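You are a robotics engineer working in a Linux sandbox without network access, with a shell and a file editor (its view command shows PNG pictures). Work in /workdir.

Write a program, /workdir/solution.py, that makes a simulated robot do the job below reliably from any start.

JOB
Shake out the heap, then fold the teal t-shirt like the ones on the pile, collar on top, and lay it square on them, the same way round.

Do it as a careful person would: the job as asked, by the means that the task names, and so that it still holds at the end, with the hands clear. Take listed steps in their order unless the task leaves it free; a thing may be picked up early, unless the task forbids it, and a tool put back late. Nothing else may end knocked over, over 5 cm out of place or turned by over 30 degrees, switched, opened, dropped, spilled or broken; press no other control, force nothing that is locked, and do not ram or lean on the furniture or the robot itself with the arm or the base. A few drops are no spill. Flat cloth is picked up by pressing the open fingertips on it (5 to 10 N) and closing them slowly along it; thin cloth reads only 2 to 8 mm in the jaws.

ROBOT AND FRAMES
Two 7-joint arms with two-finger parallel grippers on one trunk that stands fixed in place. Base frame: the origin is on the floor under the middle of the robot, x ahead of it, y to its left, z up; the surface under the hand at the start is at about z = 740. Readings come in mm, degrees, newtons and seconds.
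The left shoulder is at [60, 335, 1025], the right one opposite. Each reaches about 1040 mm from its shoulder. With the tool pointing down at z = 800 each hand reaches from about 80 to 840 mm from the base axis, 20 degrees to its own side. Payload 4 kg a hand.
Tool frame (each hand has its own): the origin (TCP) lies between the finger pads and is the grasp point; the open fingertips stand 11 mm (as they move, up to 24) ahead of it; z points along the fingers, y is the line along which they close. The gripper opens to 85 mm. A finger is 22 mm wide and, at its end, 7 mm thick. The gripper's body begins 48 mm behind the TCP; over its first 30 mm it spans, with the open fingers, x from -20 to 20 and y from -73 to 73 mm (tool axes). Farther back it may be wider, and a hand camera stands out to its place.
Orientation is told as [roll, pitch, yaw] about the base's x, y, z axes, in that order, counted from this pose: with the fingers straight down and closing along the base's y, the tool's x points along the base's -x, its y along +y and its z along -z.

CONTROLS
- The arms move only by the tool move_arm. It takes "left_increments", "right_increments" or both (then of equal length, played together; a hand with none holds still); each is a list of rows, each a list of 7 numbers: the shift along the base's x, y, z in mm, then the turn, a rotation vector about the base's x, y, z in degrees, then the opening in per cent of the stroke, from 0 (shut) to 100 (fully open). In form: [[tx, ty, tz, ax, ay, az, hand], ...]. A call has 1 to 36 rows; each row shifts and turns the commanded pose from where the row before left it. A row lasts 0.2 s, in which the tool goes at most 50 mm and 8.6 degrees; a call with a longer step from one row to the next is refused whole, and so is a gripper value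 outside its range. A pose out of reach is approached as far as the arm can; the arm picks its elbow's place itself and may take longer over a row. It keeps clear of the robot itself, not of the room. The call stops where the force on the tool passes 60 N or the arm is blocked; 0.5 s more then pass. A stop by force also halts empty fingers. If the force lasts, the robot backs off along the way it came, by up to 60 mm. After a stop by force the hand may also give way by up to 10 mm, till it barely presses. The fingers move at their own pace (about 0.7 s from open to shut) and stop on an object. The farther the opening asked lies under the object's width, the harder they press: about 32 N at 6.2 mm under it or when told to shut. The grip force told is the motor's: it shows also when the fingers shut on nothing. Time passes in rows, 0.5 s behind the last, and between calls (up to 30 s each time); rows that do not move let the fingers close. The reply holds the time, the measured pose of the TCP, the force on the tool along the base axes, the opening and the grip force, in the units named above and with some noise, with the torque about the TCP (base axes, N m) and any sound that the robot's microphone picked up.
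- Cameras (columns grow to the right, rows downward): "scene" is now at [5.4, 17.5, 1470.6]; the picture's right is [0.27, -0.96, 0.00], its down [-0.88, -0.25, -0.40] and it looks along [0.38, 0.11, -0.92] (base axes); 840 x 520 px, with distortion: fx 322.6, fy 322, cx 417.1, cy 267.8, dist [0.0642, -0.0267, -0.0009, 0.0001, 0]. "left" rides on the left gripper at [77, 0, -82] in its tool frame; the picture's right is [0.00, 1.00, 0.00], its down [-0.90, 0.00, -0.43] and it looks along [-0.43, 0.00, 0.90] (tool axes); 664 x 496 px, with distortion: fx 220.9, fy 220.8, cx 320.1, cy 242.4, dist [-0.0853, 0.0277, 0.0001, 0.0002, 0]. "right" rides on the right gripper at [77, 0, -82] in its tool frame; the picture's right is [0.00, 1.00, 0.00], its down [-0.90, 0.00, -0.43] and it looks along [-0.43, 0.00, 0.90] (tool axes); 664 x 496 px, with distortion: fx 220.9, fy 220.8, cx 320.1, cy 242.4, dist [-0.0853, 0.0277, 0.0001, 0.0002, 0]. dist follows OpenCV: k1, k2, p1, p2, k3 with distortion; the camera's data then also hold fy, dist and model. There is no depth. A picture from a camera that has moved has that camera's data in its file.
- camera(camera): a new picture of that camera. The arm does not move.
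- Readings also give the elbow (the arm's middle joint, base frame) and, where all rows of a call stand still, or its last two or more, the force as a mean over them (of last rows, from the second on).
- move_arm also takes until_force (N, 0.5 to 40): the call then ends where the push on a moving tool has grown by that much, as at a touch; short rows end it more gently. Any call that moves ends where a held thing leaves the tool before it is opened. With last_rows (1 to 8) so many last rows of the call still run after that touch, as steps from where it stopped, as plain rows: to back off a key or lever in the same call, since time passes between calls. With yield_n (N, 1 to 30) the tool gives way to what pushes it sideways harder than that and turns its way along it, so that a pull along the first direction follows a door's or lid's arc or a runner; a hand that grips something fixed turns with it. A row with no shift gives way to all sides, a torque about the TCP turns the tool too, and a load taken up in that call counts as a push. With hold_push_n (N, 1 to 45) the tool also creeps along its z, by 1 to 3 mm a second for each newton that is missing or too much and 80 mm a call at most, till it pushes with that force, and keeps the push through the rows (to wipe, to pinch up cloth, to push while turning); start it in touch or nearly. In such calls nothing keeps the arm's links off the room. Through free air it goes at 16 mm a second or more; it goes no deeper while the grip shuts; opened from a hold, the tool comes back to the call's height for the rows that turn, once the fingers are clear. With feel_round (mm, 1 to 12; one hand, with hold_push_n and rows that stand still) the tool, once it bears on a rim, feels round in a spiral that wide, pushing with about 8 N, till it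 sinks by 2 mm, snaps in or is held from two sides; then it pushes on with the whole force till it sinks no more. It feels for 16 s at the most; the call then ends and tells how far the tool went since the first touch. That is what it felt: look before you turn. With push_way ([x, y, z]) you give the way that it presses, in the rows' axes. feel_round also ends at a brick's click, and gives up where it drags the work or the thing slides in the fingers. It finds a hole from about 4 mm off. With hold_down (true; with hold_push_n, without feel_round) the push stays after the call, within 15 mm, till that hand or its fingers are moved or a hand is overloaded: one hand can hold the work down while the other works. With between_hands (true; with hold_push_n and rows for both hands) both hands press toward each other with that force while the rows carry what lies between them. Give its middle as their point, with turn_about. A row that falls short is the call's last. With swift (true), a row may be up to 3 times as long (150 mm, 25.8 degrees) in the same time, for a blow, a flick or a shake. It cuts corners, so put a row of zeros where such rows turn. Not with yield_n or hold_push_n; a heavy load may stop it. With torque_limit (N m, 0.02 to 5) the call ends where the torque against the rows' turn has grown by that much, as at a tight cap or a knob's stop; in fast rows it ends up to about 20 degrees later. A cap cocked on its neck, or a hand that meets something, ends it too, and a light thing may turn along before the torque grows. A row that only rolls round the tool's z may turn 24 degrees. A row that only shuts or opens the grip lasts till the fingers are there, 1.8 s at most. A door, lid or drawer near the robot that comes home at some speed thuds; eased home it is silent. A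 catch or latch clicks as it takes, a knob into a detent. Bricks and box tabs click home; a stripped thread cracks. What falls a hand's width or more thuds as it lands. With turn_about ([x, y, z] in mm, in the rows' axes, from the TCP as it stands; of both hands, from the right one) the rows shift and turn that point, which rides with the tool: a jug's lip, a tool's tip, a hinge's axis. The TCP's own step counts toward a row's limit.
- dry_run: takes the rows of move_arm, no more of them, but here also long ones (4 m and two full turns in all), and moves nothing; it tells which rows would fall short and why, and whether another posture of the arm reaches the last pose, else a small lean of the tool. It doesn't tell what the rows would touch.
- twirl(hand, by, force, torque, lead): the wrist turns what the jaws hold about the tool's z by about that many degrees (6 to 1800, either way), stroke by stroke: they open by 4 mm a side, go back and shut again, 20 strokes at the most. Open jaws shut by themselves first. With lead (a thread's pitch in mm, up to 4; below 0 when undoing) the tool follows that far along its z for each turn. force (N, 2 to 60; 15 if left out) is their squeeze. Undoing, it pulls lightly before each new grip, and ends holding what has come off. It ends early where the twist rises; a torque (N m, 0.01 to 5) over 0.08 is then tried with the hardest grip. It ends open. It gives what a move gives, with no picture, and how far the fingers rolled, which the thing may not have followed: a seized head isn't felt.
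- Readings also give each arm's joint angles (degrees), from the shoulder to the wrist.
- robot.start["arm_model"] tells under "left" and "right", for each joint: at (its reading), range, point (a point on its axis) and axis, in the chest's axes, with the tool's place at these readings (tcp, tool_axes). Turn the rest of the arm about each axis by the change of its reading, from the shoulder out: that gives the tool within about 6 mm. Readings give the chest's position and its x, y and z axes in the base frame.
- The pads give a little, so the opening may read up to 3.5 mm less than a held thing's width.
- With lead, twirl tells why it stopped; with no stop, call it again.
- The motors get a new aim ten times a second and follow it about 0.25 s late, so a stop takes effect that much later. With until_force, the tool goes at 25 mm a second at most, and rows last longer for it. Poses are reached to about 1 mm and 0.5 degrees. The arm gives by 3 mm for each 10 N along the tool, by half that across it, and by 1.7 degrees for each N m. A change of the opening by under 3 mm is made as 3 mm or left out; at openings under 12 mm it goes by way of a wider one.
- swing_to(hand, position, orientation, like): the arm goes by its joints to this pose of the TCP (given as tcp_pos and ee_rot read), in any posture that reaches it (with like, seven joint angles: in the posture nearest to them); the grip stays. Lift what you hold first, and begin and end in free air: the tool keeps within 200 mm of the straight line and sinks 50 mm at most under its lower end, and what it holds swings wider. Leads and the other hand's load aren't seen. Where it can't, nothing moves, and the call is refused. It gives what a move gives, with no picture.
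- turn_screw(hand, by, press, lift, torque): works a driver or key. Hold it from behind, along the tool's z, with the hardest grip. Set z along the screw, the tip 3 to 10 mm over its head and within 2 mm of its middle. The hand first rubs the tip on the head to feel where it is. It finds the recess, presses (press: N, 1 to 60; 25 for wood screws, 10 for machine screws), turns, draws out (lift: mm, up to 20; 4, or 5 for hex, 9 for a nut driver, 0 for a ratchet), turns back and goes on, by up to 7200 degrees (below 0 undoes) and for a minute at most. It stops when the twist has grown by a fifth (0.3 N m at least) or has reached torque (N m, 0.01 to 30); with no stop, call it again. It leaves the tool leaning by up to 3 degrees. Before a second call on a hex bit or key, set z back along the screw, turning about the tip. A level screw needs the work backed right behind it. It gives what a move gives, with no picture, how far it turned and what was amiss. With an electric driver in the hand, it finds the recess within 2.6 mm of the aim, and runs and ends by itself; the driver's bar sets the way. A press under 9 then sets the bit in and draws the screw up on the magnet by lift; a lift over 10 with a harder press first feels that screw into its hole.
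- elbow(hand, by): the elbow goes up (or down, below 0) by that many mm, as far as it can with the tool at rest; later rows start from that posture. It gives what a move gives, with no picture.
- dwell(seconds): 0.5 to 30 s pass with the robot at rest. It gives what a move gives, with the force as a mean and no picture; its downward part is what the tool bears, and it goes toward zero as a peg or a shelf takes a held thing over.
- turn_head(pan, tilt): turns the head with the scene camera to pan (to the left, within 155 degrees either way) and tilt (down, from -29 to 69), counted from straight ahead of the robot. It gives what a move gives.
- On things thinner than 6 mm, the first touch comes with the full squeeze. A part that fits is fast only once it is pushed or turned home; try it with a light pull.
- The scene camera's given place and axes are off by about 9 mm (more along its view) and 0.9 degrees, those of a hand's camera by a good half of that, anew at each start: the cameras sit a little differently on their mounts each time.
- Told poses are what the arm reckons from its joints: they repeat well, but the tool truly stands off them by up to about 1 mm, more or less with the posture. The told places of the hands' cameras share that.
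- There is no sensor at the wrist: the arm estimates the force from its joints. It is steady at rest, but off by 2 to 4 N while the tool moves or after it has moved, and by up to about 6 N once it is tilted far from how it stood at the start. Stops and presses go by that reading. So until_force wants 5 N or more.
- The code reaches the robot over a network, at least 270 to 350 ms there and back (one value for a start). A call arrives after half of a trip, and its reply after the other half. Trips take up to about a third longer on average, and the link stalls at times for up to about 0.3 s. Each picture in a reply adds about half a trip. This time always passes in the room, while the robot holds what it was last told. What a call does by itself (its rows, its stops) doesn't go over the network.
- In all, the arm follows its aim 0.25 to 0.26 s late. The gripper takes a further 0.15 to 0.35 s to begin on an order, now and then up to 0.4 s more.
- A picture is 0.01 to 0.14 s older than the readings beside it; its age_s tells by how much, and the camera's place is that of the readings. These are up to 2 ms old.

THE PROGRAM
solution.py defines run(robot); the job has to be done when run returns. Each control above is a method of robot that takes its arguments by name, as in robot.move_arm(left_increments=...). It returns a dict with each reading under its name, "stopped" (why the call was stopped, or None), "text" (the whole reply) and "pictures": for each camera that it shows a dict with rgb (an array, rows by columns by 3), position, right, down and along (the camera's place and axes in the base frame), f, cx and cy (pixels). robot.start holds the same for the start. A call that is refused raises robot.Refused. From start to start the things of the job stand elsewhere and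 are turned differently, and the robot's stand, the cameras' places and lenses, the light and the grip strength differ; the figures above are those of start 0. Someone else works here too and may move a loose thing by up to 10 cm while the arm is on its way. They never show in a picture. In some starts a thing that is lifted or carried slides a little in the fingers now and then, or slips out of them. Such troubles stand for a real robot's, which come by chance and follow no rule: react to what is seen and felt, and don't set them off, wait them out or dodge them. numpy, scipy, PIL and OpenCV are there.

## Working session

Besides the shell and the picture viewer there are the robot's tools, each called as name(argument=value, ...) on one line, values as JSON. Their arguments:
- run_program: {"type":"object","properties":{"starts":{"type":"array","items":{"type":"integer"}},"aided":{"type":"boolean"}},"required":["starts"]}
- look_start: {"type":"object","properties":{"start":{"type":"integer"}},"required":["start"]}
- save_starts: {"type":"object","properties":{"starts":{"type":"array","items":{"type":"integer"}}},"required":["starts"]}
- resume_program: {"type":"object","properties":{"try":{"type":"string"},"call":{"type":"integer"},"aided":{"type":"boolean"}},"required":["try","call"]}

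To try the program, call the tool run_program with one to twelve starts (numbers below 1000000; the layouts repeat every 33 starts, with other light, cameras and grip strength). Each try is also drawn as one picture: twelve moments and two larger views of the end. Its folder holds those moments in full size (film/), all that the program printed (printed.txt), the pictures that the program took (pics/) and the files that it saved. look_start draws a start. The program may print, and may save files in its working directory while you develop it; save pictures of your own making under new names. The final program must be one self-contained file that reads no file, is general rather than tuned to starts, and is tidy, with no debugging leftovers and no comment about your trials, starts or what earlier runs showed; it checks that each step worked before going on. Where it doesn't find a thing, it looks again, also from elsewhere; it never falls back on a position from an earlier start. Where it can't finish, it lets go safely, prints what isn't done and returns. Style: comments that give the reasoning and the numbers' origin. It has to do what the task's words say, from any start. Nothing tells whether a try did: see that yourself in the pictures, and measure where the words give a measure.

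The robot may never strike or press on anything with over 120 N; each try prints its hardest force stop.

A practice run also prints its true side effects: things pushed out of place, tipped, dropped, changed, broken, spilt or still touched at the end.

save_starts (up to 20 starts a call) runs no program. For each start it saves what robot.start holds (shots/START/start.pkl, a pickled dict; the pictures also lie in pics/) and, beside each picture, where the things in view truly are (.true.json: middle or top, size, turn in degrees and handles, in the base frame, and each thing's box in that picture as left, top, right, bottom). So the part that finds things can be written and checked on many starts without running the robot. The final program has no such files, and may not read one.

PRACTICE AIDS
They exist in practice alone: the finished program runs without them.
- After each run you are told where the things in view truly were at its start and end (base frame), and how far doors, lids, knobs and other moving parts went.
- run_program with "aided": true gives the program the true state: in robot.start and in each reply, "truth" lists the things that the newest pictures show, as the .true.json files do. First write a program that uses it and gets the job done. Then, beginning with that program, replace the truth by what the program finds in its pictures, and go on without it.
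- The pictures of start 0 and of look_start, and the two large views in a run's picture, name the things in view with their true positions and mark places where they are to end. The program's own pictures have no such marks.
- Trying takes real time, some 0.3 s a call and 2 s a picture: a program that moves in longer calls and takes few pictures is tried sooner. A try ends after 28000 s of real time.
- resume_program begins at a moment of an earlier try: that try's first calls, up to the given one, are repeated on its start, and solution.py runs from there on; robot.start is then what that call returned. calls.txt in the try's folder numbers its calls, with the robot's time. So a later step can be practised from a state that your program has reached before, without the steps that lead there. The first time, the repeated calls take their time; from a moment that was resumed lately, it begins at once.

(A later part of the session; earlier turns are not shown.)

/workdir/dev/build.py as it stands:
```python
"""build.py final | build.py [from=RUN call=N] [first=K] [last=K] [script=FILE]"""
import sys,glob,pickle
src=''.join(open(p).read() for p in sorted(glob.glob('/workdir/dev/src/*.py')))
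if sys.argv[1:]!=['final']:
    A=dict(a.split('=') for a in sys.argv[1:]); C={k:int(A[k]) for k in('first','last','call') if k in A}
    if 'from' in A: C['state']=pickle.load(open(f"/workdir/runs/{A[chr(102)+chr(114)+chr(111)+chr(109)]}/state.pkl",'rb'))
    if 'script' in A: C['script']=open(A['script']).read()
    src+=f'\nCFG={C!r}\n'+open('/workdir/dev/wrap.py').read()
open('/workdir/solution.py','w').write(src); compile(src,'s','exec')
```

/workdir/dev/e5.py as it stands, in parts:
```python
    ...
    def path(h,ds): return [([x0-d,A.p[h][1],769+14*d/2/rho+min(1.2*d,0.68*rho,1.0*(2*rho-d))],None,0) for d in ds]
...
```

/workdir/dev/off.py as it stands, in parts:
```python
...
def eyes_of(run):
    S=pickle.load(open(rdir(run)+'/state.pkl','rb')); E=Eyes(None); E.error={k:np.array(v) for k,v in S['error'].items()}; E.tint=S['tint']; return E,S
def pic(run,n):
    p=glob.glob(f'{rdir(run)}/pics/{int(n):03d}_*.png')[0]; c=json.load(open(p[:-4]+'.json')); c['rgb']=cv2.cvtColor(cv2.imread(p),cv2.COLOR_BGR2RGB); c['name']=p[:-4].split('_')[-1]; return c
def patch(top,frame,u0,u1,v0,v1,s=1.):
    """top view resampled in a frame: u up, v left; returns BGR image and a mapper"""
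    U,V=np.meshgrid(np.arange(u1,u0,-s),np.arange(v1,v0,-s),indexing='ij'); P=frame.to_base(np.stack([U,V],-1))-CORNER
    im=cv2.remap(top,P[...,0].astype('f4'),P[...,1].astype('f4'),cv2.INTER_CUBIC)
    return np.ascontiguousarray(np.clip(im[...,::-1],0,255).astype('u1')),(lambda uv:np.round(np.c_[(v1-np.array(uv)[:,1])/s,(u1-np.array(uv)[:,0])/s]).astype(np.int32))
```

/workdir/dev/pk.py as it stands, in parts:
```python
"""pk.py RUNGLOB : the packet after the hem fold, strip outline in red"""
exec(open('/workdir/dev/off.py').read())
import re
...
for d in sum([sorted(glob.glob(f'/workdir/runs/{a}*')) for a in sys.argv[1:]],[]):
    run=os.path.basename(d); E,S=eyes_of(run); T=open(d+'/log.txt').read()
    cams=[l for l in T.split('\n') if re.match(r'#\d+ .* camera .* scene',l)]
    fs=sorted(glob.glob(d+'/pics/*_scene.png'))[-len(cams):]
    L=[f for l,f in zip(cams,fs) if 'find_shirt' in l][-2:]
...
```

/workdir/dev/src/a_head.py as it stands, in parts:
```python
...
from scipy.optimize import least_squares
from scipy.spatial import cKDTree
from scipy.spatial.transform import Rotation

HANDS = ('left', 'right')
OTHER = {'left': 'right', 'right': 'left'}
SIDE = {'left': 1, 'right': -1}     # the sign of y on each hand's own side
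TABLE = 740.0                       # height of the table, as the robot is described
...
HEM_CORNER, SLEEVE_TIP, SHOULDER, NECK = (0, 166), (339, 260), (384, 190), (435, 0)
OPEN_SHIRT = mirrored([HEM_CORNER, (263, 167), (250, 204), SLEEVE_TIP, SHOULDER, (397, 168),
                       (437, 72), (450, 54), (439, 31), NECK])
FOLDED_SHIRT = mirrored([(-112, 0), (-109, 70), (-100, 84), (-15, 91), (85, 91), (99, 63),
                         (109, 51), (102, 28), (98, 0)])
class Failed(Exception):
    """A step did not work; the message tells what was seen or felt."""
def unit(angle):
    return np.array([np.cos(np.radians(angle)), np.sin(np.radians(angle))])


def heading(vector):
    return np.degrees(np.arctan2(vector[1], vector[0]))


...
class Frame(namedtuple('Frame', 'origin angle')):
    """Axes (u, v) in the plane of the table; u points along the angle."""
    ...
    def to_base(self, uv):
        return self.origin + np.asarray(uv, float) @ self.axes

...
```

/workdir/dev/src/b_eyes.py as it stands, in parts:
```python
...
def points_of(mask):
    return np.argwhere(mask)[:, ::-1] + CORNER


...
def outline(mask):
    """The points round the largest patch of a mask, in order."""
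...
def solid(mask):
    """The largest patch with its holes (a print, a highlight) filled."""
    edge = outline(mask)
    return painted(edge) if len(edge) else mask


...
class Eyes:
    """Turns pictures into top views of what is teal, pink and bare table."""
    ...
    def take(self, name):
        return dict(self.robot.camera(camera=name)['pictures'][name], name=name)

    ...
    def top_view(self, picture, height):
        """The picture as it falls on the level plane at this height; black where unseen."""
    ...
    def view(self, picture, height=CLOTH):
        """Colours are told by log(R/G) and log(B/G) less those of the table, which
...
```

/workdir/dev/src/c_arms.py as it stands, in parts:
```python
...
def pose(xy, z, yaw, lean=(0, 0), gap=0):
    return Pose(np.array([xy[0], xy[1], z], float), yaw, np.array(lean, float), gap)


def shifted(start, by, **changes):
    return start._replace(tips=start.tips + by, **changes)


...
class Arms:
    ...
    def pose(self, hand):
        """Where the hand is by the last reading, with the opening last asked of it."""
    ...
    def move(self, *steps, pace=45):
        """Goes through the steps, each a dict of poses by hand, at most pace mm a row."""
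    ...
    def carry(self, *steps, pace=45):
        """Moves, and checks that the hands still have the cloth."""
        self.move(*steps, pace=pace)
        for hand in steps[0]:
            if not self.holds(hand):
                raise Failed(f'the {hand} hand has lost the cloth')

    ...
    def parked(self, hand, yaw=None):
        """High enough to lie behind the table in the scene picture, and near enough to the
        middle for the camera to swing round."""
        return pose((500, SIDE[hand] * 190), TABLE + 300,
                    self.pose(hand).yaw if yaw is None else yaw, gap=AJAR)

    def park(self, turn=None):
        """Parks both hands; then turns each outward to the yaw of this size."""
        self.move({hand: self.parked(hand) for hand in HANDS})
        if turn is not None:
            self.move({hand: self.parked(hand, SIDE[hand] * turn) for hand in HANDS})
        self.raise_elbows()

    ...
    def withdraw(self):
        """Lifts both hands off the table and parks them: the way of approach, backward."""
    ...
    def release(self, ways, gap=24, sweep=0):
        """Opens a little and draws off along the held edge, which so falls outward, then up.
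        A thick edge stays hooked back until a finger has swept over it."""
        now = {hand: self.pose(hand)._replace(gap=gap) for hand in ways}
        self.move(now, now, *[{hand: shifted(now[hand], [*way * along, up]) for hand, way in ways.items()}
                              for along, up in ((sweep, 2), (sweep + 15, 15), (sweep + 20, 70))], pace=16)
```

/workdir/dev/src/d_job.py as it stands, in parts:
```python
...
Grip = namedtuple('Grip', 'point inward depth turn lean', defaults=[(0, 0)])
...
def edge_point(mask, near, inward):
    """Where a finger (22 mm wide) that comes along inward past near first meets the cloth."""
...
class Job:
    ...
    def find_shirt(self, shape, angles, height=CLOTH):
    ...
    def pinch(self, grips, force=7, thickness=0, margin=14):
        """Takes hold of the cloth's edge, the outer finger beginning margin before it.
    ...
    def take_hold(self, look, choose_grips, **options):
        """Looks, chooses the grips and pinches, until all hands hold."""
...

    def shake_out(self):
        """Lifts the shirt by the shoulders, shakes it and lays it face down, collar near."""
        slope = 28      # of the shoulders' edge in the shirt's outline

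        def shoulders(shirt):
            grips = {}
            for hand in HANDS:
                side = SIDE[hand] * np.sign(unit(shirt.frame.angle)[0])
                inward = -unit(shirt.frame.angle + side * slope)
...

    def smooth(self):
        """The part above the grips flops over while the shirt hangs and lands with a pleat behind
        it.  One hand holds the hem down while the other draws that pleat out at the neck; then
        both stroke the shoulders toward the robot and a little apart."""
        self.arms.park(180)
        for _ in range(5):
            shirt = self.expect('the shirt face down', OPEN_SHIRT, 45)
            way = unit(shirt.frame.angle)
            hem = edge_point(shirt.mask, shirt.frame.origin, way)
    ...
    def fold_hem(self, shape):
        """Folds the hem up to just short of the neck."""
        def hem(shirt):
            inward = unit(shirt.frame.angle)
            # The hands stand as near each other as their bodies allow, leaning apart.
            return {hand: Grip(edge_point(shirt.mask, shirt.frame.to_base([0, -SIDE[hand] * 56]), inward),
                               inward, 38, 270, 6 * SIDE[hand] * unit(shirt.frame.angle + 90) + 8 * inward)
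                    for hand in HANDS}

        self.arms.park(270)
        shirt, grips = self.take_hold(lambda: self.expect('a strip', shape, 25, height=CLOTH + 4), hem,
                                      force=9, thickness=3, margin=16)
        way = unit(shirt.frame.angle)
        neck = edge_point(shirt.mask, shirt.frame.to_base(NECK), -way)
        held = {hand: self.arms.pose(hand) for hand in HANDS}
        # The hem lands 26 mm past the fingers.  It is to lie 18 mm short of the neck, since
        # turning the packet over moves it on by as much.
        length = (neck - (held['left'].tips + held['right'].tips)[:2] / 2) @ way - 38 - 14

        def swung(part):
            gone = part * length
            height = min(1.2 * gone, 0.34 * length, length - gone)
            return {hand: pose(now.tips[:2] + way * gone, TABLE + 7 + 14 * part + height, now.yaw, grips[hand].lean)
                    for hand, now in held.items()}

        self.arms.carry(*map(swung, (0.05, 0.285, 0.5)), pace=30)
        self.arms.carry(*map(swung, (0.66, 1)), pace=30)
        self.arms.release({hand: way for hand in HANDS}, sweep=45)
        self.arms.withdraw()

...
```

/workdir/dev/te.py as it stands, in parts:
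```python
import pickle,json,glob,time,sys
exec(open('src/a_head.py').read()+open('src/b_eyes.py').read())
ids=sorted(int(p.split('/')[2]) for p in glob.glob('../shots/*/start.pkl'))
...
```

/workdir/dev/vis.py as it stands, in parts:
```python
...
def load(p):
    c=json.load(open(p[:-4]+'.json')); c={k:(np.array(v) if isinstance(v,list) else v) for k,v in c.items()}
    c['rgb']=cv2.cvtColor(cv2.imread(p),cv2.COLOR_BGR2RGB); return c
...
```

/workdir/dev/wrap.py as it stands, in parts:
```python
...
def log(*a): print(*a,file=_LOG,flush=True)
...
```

View /workdir/dev/s.jpg

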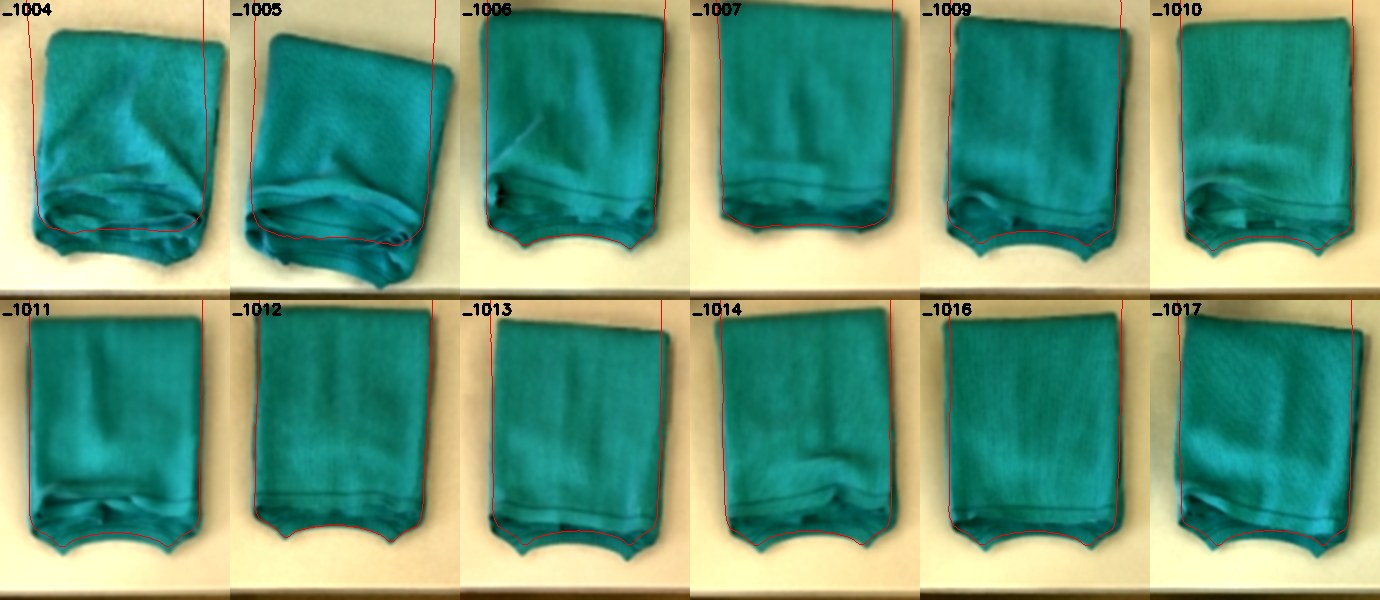

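```bash
cd /workdir/dev; cp -r src old/v042; python3 - <<'E'
p='src/d_job.py'; s=open(p).read()
def rep(a,b):
    global s
    assert s.count(a)==1,(a,s.count(a)); s=s.replace(a,b)
rep("TABLE + 7 + 14 * part + height","TABLE + 7 + 21 * part + height")
rep("@ way - 38 - 14","@ way - 38 - 11")
a=s.index('    def shake_out'); b=s.index('    def smooth')
s=s[:a]+'''    def any_shirt(self):
        return self.find_shirt(OPEN_SHIRT, range(0, 360, 20))

    def far_ends(self, shirt):
        """Grips on the two points of the outline that lie farthest apart, where a hand has room."""
        edge, cloth = outline(shirt.mask)[::3], points_of(shirt.mask)
        table = self.table
        edge = edge[np.all((edge > (table.front + 20, table.right + 90))
                           & (edge < (table.back - 60, table.left - 60)), axis=1)]
        if not len(edge):
            raise Failed('the shirt lies where the hands have no room')
        pair = edge[list(np.unravel_index(cdist(edge, edge).argmax(), 2 * [len(edge)]))]
        grips = {}
        for hand, end in zip(HANDS, sorted(pair, key=lambda end: -end[1])):
            about = cloth[np.linalg.norm(cloth - end, axis=1) < 50].mean(axis=0)
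            grips[hand] = Grip(end, unit(heading(about - end)), 32, 180)
        return grips

    def shoulders(self, shirt):
        grips = {}
        for hand in HANDS:
            side = SIDE[hand] * np.sign(unit(shirt.frame.angle)[0])
            inward = -unit(shirt.frame.angle + side * 28)
            near = shirt.frame.to_base(np.multiply(SHOULDER, [1, side]))
            grips[hand] = Grip(edge_point(shirt.mask, near, inward), inward, 24, 90)
        return grips

    def draw_out(self):
        """Hangs the shirt from its left end and lays it slantwise, that end near on the right."""
        self.arms.park(180)
        self.take_hold(self.any_shirt, lambda shirt: {'left': self.far_ends(shirt)['left']})
        held, far = self.arms.pose('left'), np.array([self.table.back - 70, self.table.left - 100])

        def at(gone, height):
            return {'left': pose(far + gone * unit(-135), TABLE + height, 135)}

        self.arms.move({'right': shifted(self.arms.parked('right'), [0, -200, 0])})
        self.arms.carry({'left': shifted(held, [0, 0, 60])}, pace=21)
        self.arms.carry(at(130, 570), at(100, 540), at(130, 570), at(0, 560))
        self.arms.carry(*[at(gone, height) for gone, height in
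                          ((0, 520), (180, 410), (330, 280), (450, 150), (530, 50), (555, 15))], pace=35)
        self.arms.release({'left': unit(-135)})
        self.arms.withdraw()

    def hang(self, choose_grips, turn):
        """Lifts the shirt with both hands, shakes it and draws it down toward the robot."""
        self.arms.park(turn)
        self.take_hold(self.any_shirt, choose_grips)
        held = {hand: self.arms.pose(hand) for hand in HANDS}
        across = held['left'].tips - held['right'].tips
        half, swing = np.linalg.norm(across) / 2, 90 - heading(across)
        # As near the middle as leaves room for a finger between the sleeve and the pile,
        # and for a hand between the other sleeve and the cabinet.
        span = SLEEVE_TIP[1]
        middle = min(max(0, self.pile.frame.to_base(FOLDED_SHIRT)[:, 1].max() + span + 40), self.table.left - span - 80)

        def at(from_wall, height, lean=0):
            # 4 mm wider on each side takes the sag out of the cloth between the hands.
            return {hand: pose((self.table.back - from_wall, middle + SIDE[hand] * (half + 4)),
                               TABLE + height, held[hand].yaw + swing, (lean, 0)) for hand in HANDS}

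        self.arms.carry({hand: shifted(now, [0, 0, 40]) for hand, now in held.items()}, pace=21)
        # It hangs 365 mm below the fingers.  They point ahead, or the wrists would be out of reach.
        self.arms.carry(at(255, 440, 30), *[at(225, 410, 30), at(255, 440, 30)] * 2)
        # The hem touches down before the wall.  From there the hands stay so far from it that
        # the cloth is just taut and draws the hem along by some 6 cm, which smooths it.
        self.arms.carry(at(62, 395, 42), at(62, 372, 42), at(112, 340, 36), at(175, 300, 28),
                        at(274, 240, 15), pace=30)
        self.arms.carry(at(337, 180, 8), at(402, 110), at(450, 40), at(470, 10), pace=28)
        self.arms.release({hand: np.array([-0.3, 0]) for hand in HANDS})
        self.arms.withdraw()

    def shake_out(self):
        self.hang(self.shoulders, 90)

'''+s[b:]
open(p,'w').write(s)
p='src/a_head.py'; s=open(p).read()
rep("from scipy.spatial import cKDTree\n","from scipy.spatial import cKDTree\nfrom scipy.spatial.distance import cdist\n")
open(p,'w').write(s)
E
cat > heap0.py <<'E'
def make_heap(j):
    rs=np.random.RandomState(int(abs(j.robot.start['left_tcp_pos'][0])*10))
    j.arms.park(180); sh=j.any_shirt(); uv=[rs.uniform(60,380),rs.uniform(-110,110)]; p=sh.frame.to_base(uv); h='left' if p[1]>0 else 'right'
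    j.pinch({h:Grip(p,unit(rs.uniform(50,130)),36,180)})
    now=j.arms.pose(h); j.arms.move({h:shifted(now,[0,0,60])},pace=21)
    j.arms.move({OTHER[h]:shifted(j.arms.parked(OTHER[h]),[0,-SIDE[h]*150,0])})
    xy=(rs.uniform(450,560),rs.uniform(-60,80)); j.arms.move({h:pose(xy,TABLE+480,now.yaw)},{h:pose(xy,TABLE+300,now.yaw+rs.uniform(-60,60))},{h:pose(xy,TABLE+150,now.yaw)})
    j.arms.release({h:np.zeros(2)},gap=50); j.arms.withdraw(); log('== heap at call',j.robot.n)
E
cat heap0.py > h1.py; cat >> h1.py <<'E'
j.robot.turn_head(pan=0,tilt=5); j.eyes.take('scene'); j.robot.turn_head(pan=0,tilt=52)
make_heap(j)
for k in range(3):
    j.draw_out(); g=j.far_ends(j.any_shirt()); d=np.linalg.norm(g['left'].point-g['right'].point); print('span',round(d),j.robot.n)
    if d>490: break
j.hang(j.far_ends,180); j.any_shirt()
E
python3 build.py script=h1.py
```

```text
(no output)
```

run_program(starts=[2,6,13,25], aided=true)

```text
start 2: the program ran to its end; ended at 305 s after 159 calls; force stops 0; side effects: none; picture: runs/043_start2/film.png
truly, at the start (base frame, mm): teal t-shirt middle [461.0, 45.0, 742.0], its own corners (two of the hem, then the upper outer ends) [[220.0, 198.0, 742.0], [240.0, -135.0, 742.0], [591.0, -200.0, 743.0], [560.0, 304.0, 743.0]], the middle of its top edge [664.0, 57.0, 742.0], 100% lying open; folded pink t-shirt middle [535.0, -407.0, 771.0], turned -103.0 degrees; folded yellow t-shirt middle [531.0, -417.0, 750.0], turned -105.0 degrees
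truly, at the end (base frame, mm): teal t-shirt middle [455.0, -12.0, 747.0], its own corners (two of the hem, then the upper outer ends) [[386.0, -225.0, 780.0], [530.0, -90.0, 760.0], [353.0, 219.0, 765.0], [657.0, -113.0, 745.0]], the middle of its top edge [557.0, 127.0, 742.0], 63% lying open; folded pink t-shirt middle [535.0, -407.0, 771.0], turned -103.0 degrees; folded yellow t-shirt middle [531.0, -417.0, 750.0], turned -105.0 degrees
The shirt was moved or the fingers missed it; looking again.
span 385 90
span 420 113
span 462 136

start 6: the program ran to its end; ended at 208 s after 120 calls; force stops 0; side effects: none; picture: runs/043_start6/film.png
truly, at the start (base frame, mm): teal t-shirt middle [498.0, -27.0, 742.0], its own corners (two of the hem, then the upper outer ends) [[271.0, 145.0, 742.0], [262.0, -187.0, 742.0], [606.0, -282.0, 743.0], [619.0, 222.0, 743.0]], the middle of its top edge [701.0, -32.0, 742.0], 100% lying open; folded pink t-shirt middle [410.0, -454.0, 771.0], turned -100.0 degrees; folded yellow t-shirt middle [407.0, -467.0, 750.0], turned -102.0 degrees
truly, at the end (base frame, mm): teal t-shirt middle [501.0, -2.0, 767.0], its own corners (two of the hem, then the upper outer ends) [[399.0, -15.0, 741.0], [520.0, -62.0, 741.0], [508.0, 10.0, 774.0], [478.0, 64.0, 741.0]], the middle of its top edge [539.0, -27.0, 741.0], 18% lying open; folded pink t-shirt middle [410.0, -454.0, 771.0], turned -100.0 degrees; folded yellow t-shirt middle [407.0, -467.0, 750.0], turned -102.0 degrees
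The shirt was moved or the fingers missed it; looking again.
The shirt was moved or the fingers missed it; looking again.
The shirt was moved or the fingers missed it; looking again.
The shirt was moved or the fingers missed it; looking again.
Not done: the fingers do not get hold of the shirt

start 13: the program ran to its end; ended at 192 s after 114 calls; force stops 0; side effects: none; picture: runs/043_start13/film.png
truly, at the start (base frame, mm): teal t-shirt middle [485.0, 73.0, 742.0], its own corners (two of the hem, then the upper outer ends) [[249.0, 232.0, 742.0], [259.0, -100.0, 742.0], [608.0, -176.0, 743.0], [592.0, 329.0, 743.0]], the middle of its top edge [688.0, 79.0, 742.0], 100% lying open; folded pink t-shirt middle [451.0, -366.0, 771.0], turned -87.0 degrees; folded yellow t-shirt middle [451.0, -373.0, 750.0], turned -90.0 degrees
truly, at the end (base frame, mm): teal t-shirt middle [509.0, 19.0, 768.0], its own corners (two of the hem, then the upper outer ends) [[423.0, 24.0, 741.0], [476.0, -10.0, 743.0], [463.0, -60.0, 743.0], [455.0, 69.0, 741.0]], the middle of its top edge [583.0, 18.0, 742.0], 18% lying open; folded pink t-shirt middle [451.0, -366.0, 771.0], turned -87.0 degrees; folded yellow t-shirt middle [451.0, -373.0, 750.0], turned -90.0 degrees
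The shirt was moved or the fingers missed it; looking again.
The shirt was moved or the fingers missed it; looking again.
The shirt was moved or the fingers missed it; looking again.
The shirt was moved or the fingers missed it; looking again.
Not done: the fingers do not get hold of the shirt

start 25: the program ran to its end; ended at 242 s after 129 calls; force stops 0; side effects: none; picture: runs/043_start25/film.png
truly, at the start (base frame, mm): teal t-shirt middle [527.0, -58.0, 742.0], its own corners (two of the hem, then the upper outer ends) [[360.0, 173.0, 742.0], [255.0, -143.0, 742.0], [555.0, -333.0, 742.0], [715.0, 145.0, 743.0]], the middle of its top edge [719.0, -122.0, 742.0], 100% lying open; folded pink t-shirt middle [504.0, -513.0, 771.0], turned -80.0 degrees; folded yellow t-shirt middle [507.0, -515.0, 750.0], turned -82.0 degrees
truly, at the end (base frame, mm): teal t-shirt middle [434.0, 14.0, 747.0], its own corners (two of the hem, then the upper outer ends) [[352.0, 260.0, 754.0], [553.0, 36.0, 746.0], [342.0, -223.0, 757.0], [606.0, 145.0, 744.0]], the middle of its top edge [524.0, -105.0, 742.0], 57% lying open; folded pink t-shirt middle [504.0, -513.0, 771.0], turned -80.0 degrees; potato middle [400.0, 620.0, 1076.0], turned 8.0 degrees
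span 357 80
span 491 105
```

```bash
cd /workdir/dev; cat > sq.py <<'E'
"""sq.py RUN[:a:b] ... : one row a run of small top views at find_shirt"""
exec(open('/workdir/dev/off.py').read())
import re
rows=[];W,H=(270,240);s=2.7;N=6
for a in sys.argv[1:]:
  g,*sel=a.split(':')
  for d in sorted(glob.glob(f'/workdir/runs/{g}*')):
    run=os.path.basename(d); E,S=eyes_of(run)
    cams=[l for l in open(d+'/log.txt') if re.match(r'#\d+ .* camera .* scene',l)]
    fs=sorted(glob.glob(d+'/pics/*_scene.png'))[-len(cams):]
    L=[(l.split()[0],f) for l,f in zip(cams,fs) if 'find_shirt' in l]
    if sel: L=L[int(sel[0]):int(sel[1])]
    ims=[]
    for n,f in L:
        c=pic(run,os.path.basename(f)[:3]); k=solid(E.view(c).teal)
        top=E.top_view(c,744); im,mp=patch(top,Frame(np.array([510,10]),0),-H*s/2,H*s/2,-W*s/2,W*s/2,s/2)
        g=np.median(top[k][:,1]); im=np.clip((cv2.resize(im,(W,H),interpolation=cv2.INTER_AREA).astype('f4')*(130/g)-130)*1.4+130,0,255).astype('u1')
        cv2.putText(im,f'{run[9:]} {n}',(5,H-6),0,.45,(0,0,255),1); ims.append(im)
    while len(ims)%N: ims.append(ims[0]*0)
    rows+=[np.hstack(ims[i:i+N]) for i in range(0,len(ims),N)]
cv2.imwrite('/workdir/dev/s.jpg',np.vstack(rows),[1,85])
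E
python3 sq.py 043:1:99; grep -h 'heap at' ../runs/043*/log.txt
```

```text
== heap at call 55
== heap at call 55
== heap at call 56
== heap at call 56
```

View /workdir/dev/s.jpg

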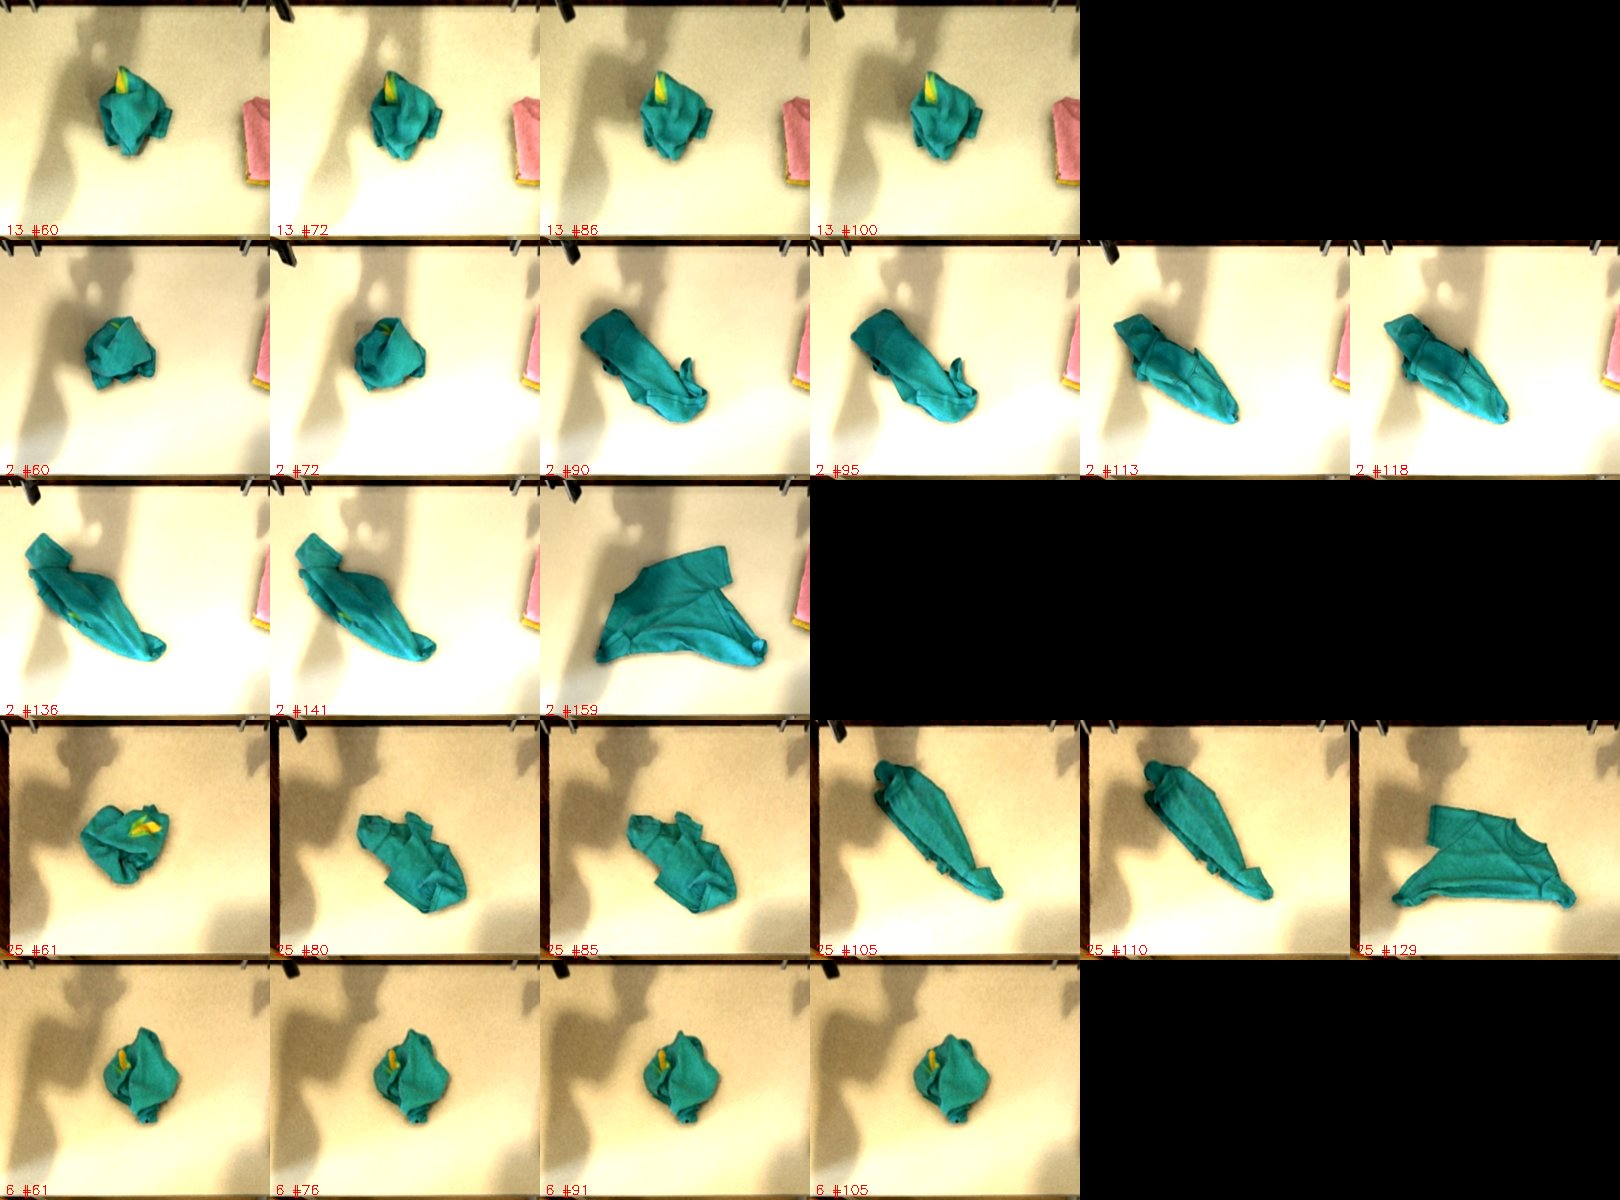

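```bash
cd /workdir/dev; cat > t3.py <<'E'
exec(open('/workdir/dev/off.py').read())
import re
up=[];dn=[]
for d in sorted(glob.glob('/workdir/runs/04[12]*')):
    run=os.path.basename(d); E,S=eyes_of(run)
    cams=[l for l in open(d+'/log.txt') if re.match(r'#\d+ .* camera .* scene',l)]
    fs=sorted(glob.glob(d+'/pics/*_scene.png'))[-len(cams):]
    L=[f for l,f in zip(cams,fs) if 'find_shirt' in l]
    for f,o in((L[0],up),(L[1],dn),(L[2],dn)):
        t=E.view(pic(run,os.path.basename(f)[:3])).teal; o.append(int((solid(t)&~t).sum()))
print(sorted(up)); print(sorted(dn)[-8:])
o=[]
for d in sorted(glob.glob('/workdir/shots/*')):
    c=dict(pickle.load(open(d+'/start.pkl','rb'))['pictures']['scene'],name='scene'); E=Eyes(None); t=E.view(c).teal; o.append((int((solid(t)&~t).sum()),int(solid(t).sum()/1000)))
print(sorted(o)[:14],sorted(o)[-3:])
E
python3 t3.py; f=$(ls ../runs/043_start25/pics/*scene.png | sed -n 5p); ls ../runs/043_start25/pics/*scene.png | head -8; python3 - <<'E'
import cv2,glob,json
for f in sorted(glob.glob('/workdir/runs/043_start25/pics/*scene.png')):
    if json.load(open(f[:-4]+'.json'))['along'][2]>-.3: cv2.imwrite('/workdir/dev/s.jpg',cv2.imread(f))
E
```

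```text
[3220, 3226, 3226, 3227, 3227, 3235, 3235, 3237, 3244, 3245, 3245, 3252, 3266, 3285, 3285, 3290, 3295, 3295, 3304, 3325, 3338, 3350, 3376, 3543]
[0, 0, 0, 0, 0, 0, 0, 13]
[(3051, 143), (3084, 152), (3094, 151), (3099, 152), (3103, 150), (3111, 151), (3112, 152), (3127, 157), (3136, 152), (3137, 152), (3145, 153), (3152, 155), (3157, 153), (3159, 156)] [(3518, 170), (3563, 169), (3717, 162)]
../runs/043_start25/pics/000_scene.png
../runs/043_start25/pics/031_scene.png
../runs/043_start25/pics/032_scene.png
../runs/043_start25/pics/040_scene.png
../runs/043_start25/pics/047_scene.png
../runs/043_start25/pics/051_scene.png
../runs/043_start25/pics/055_scene.png
../runs/043_start25/pics/074_scene.png
```

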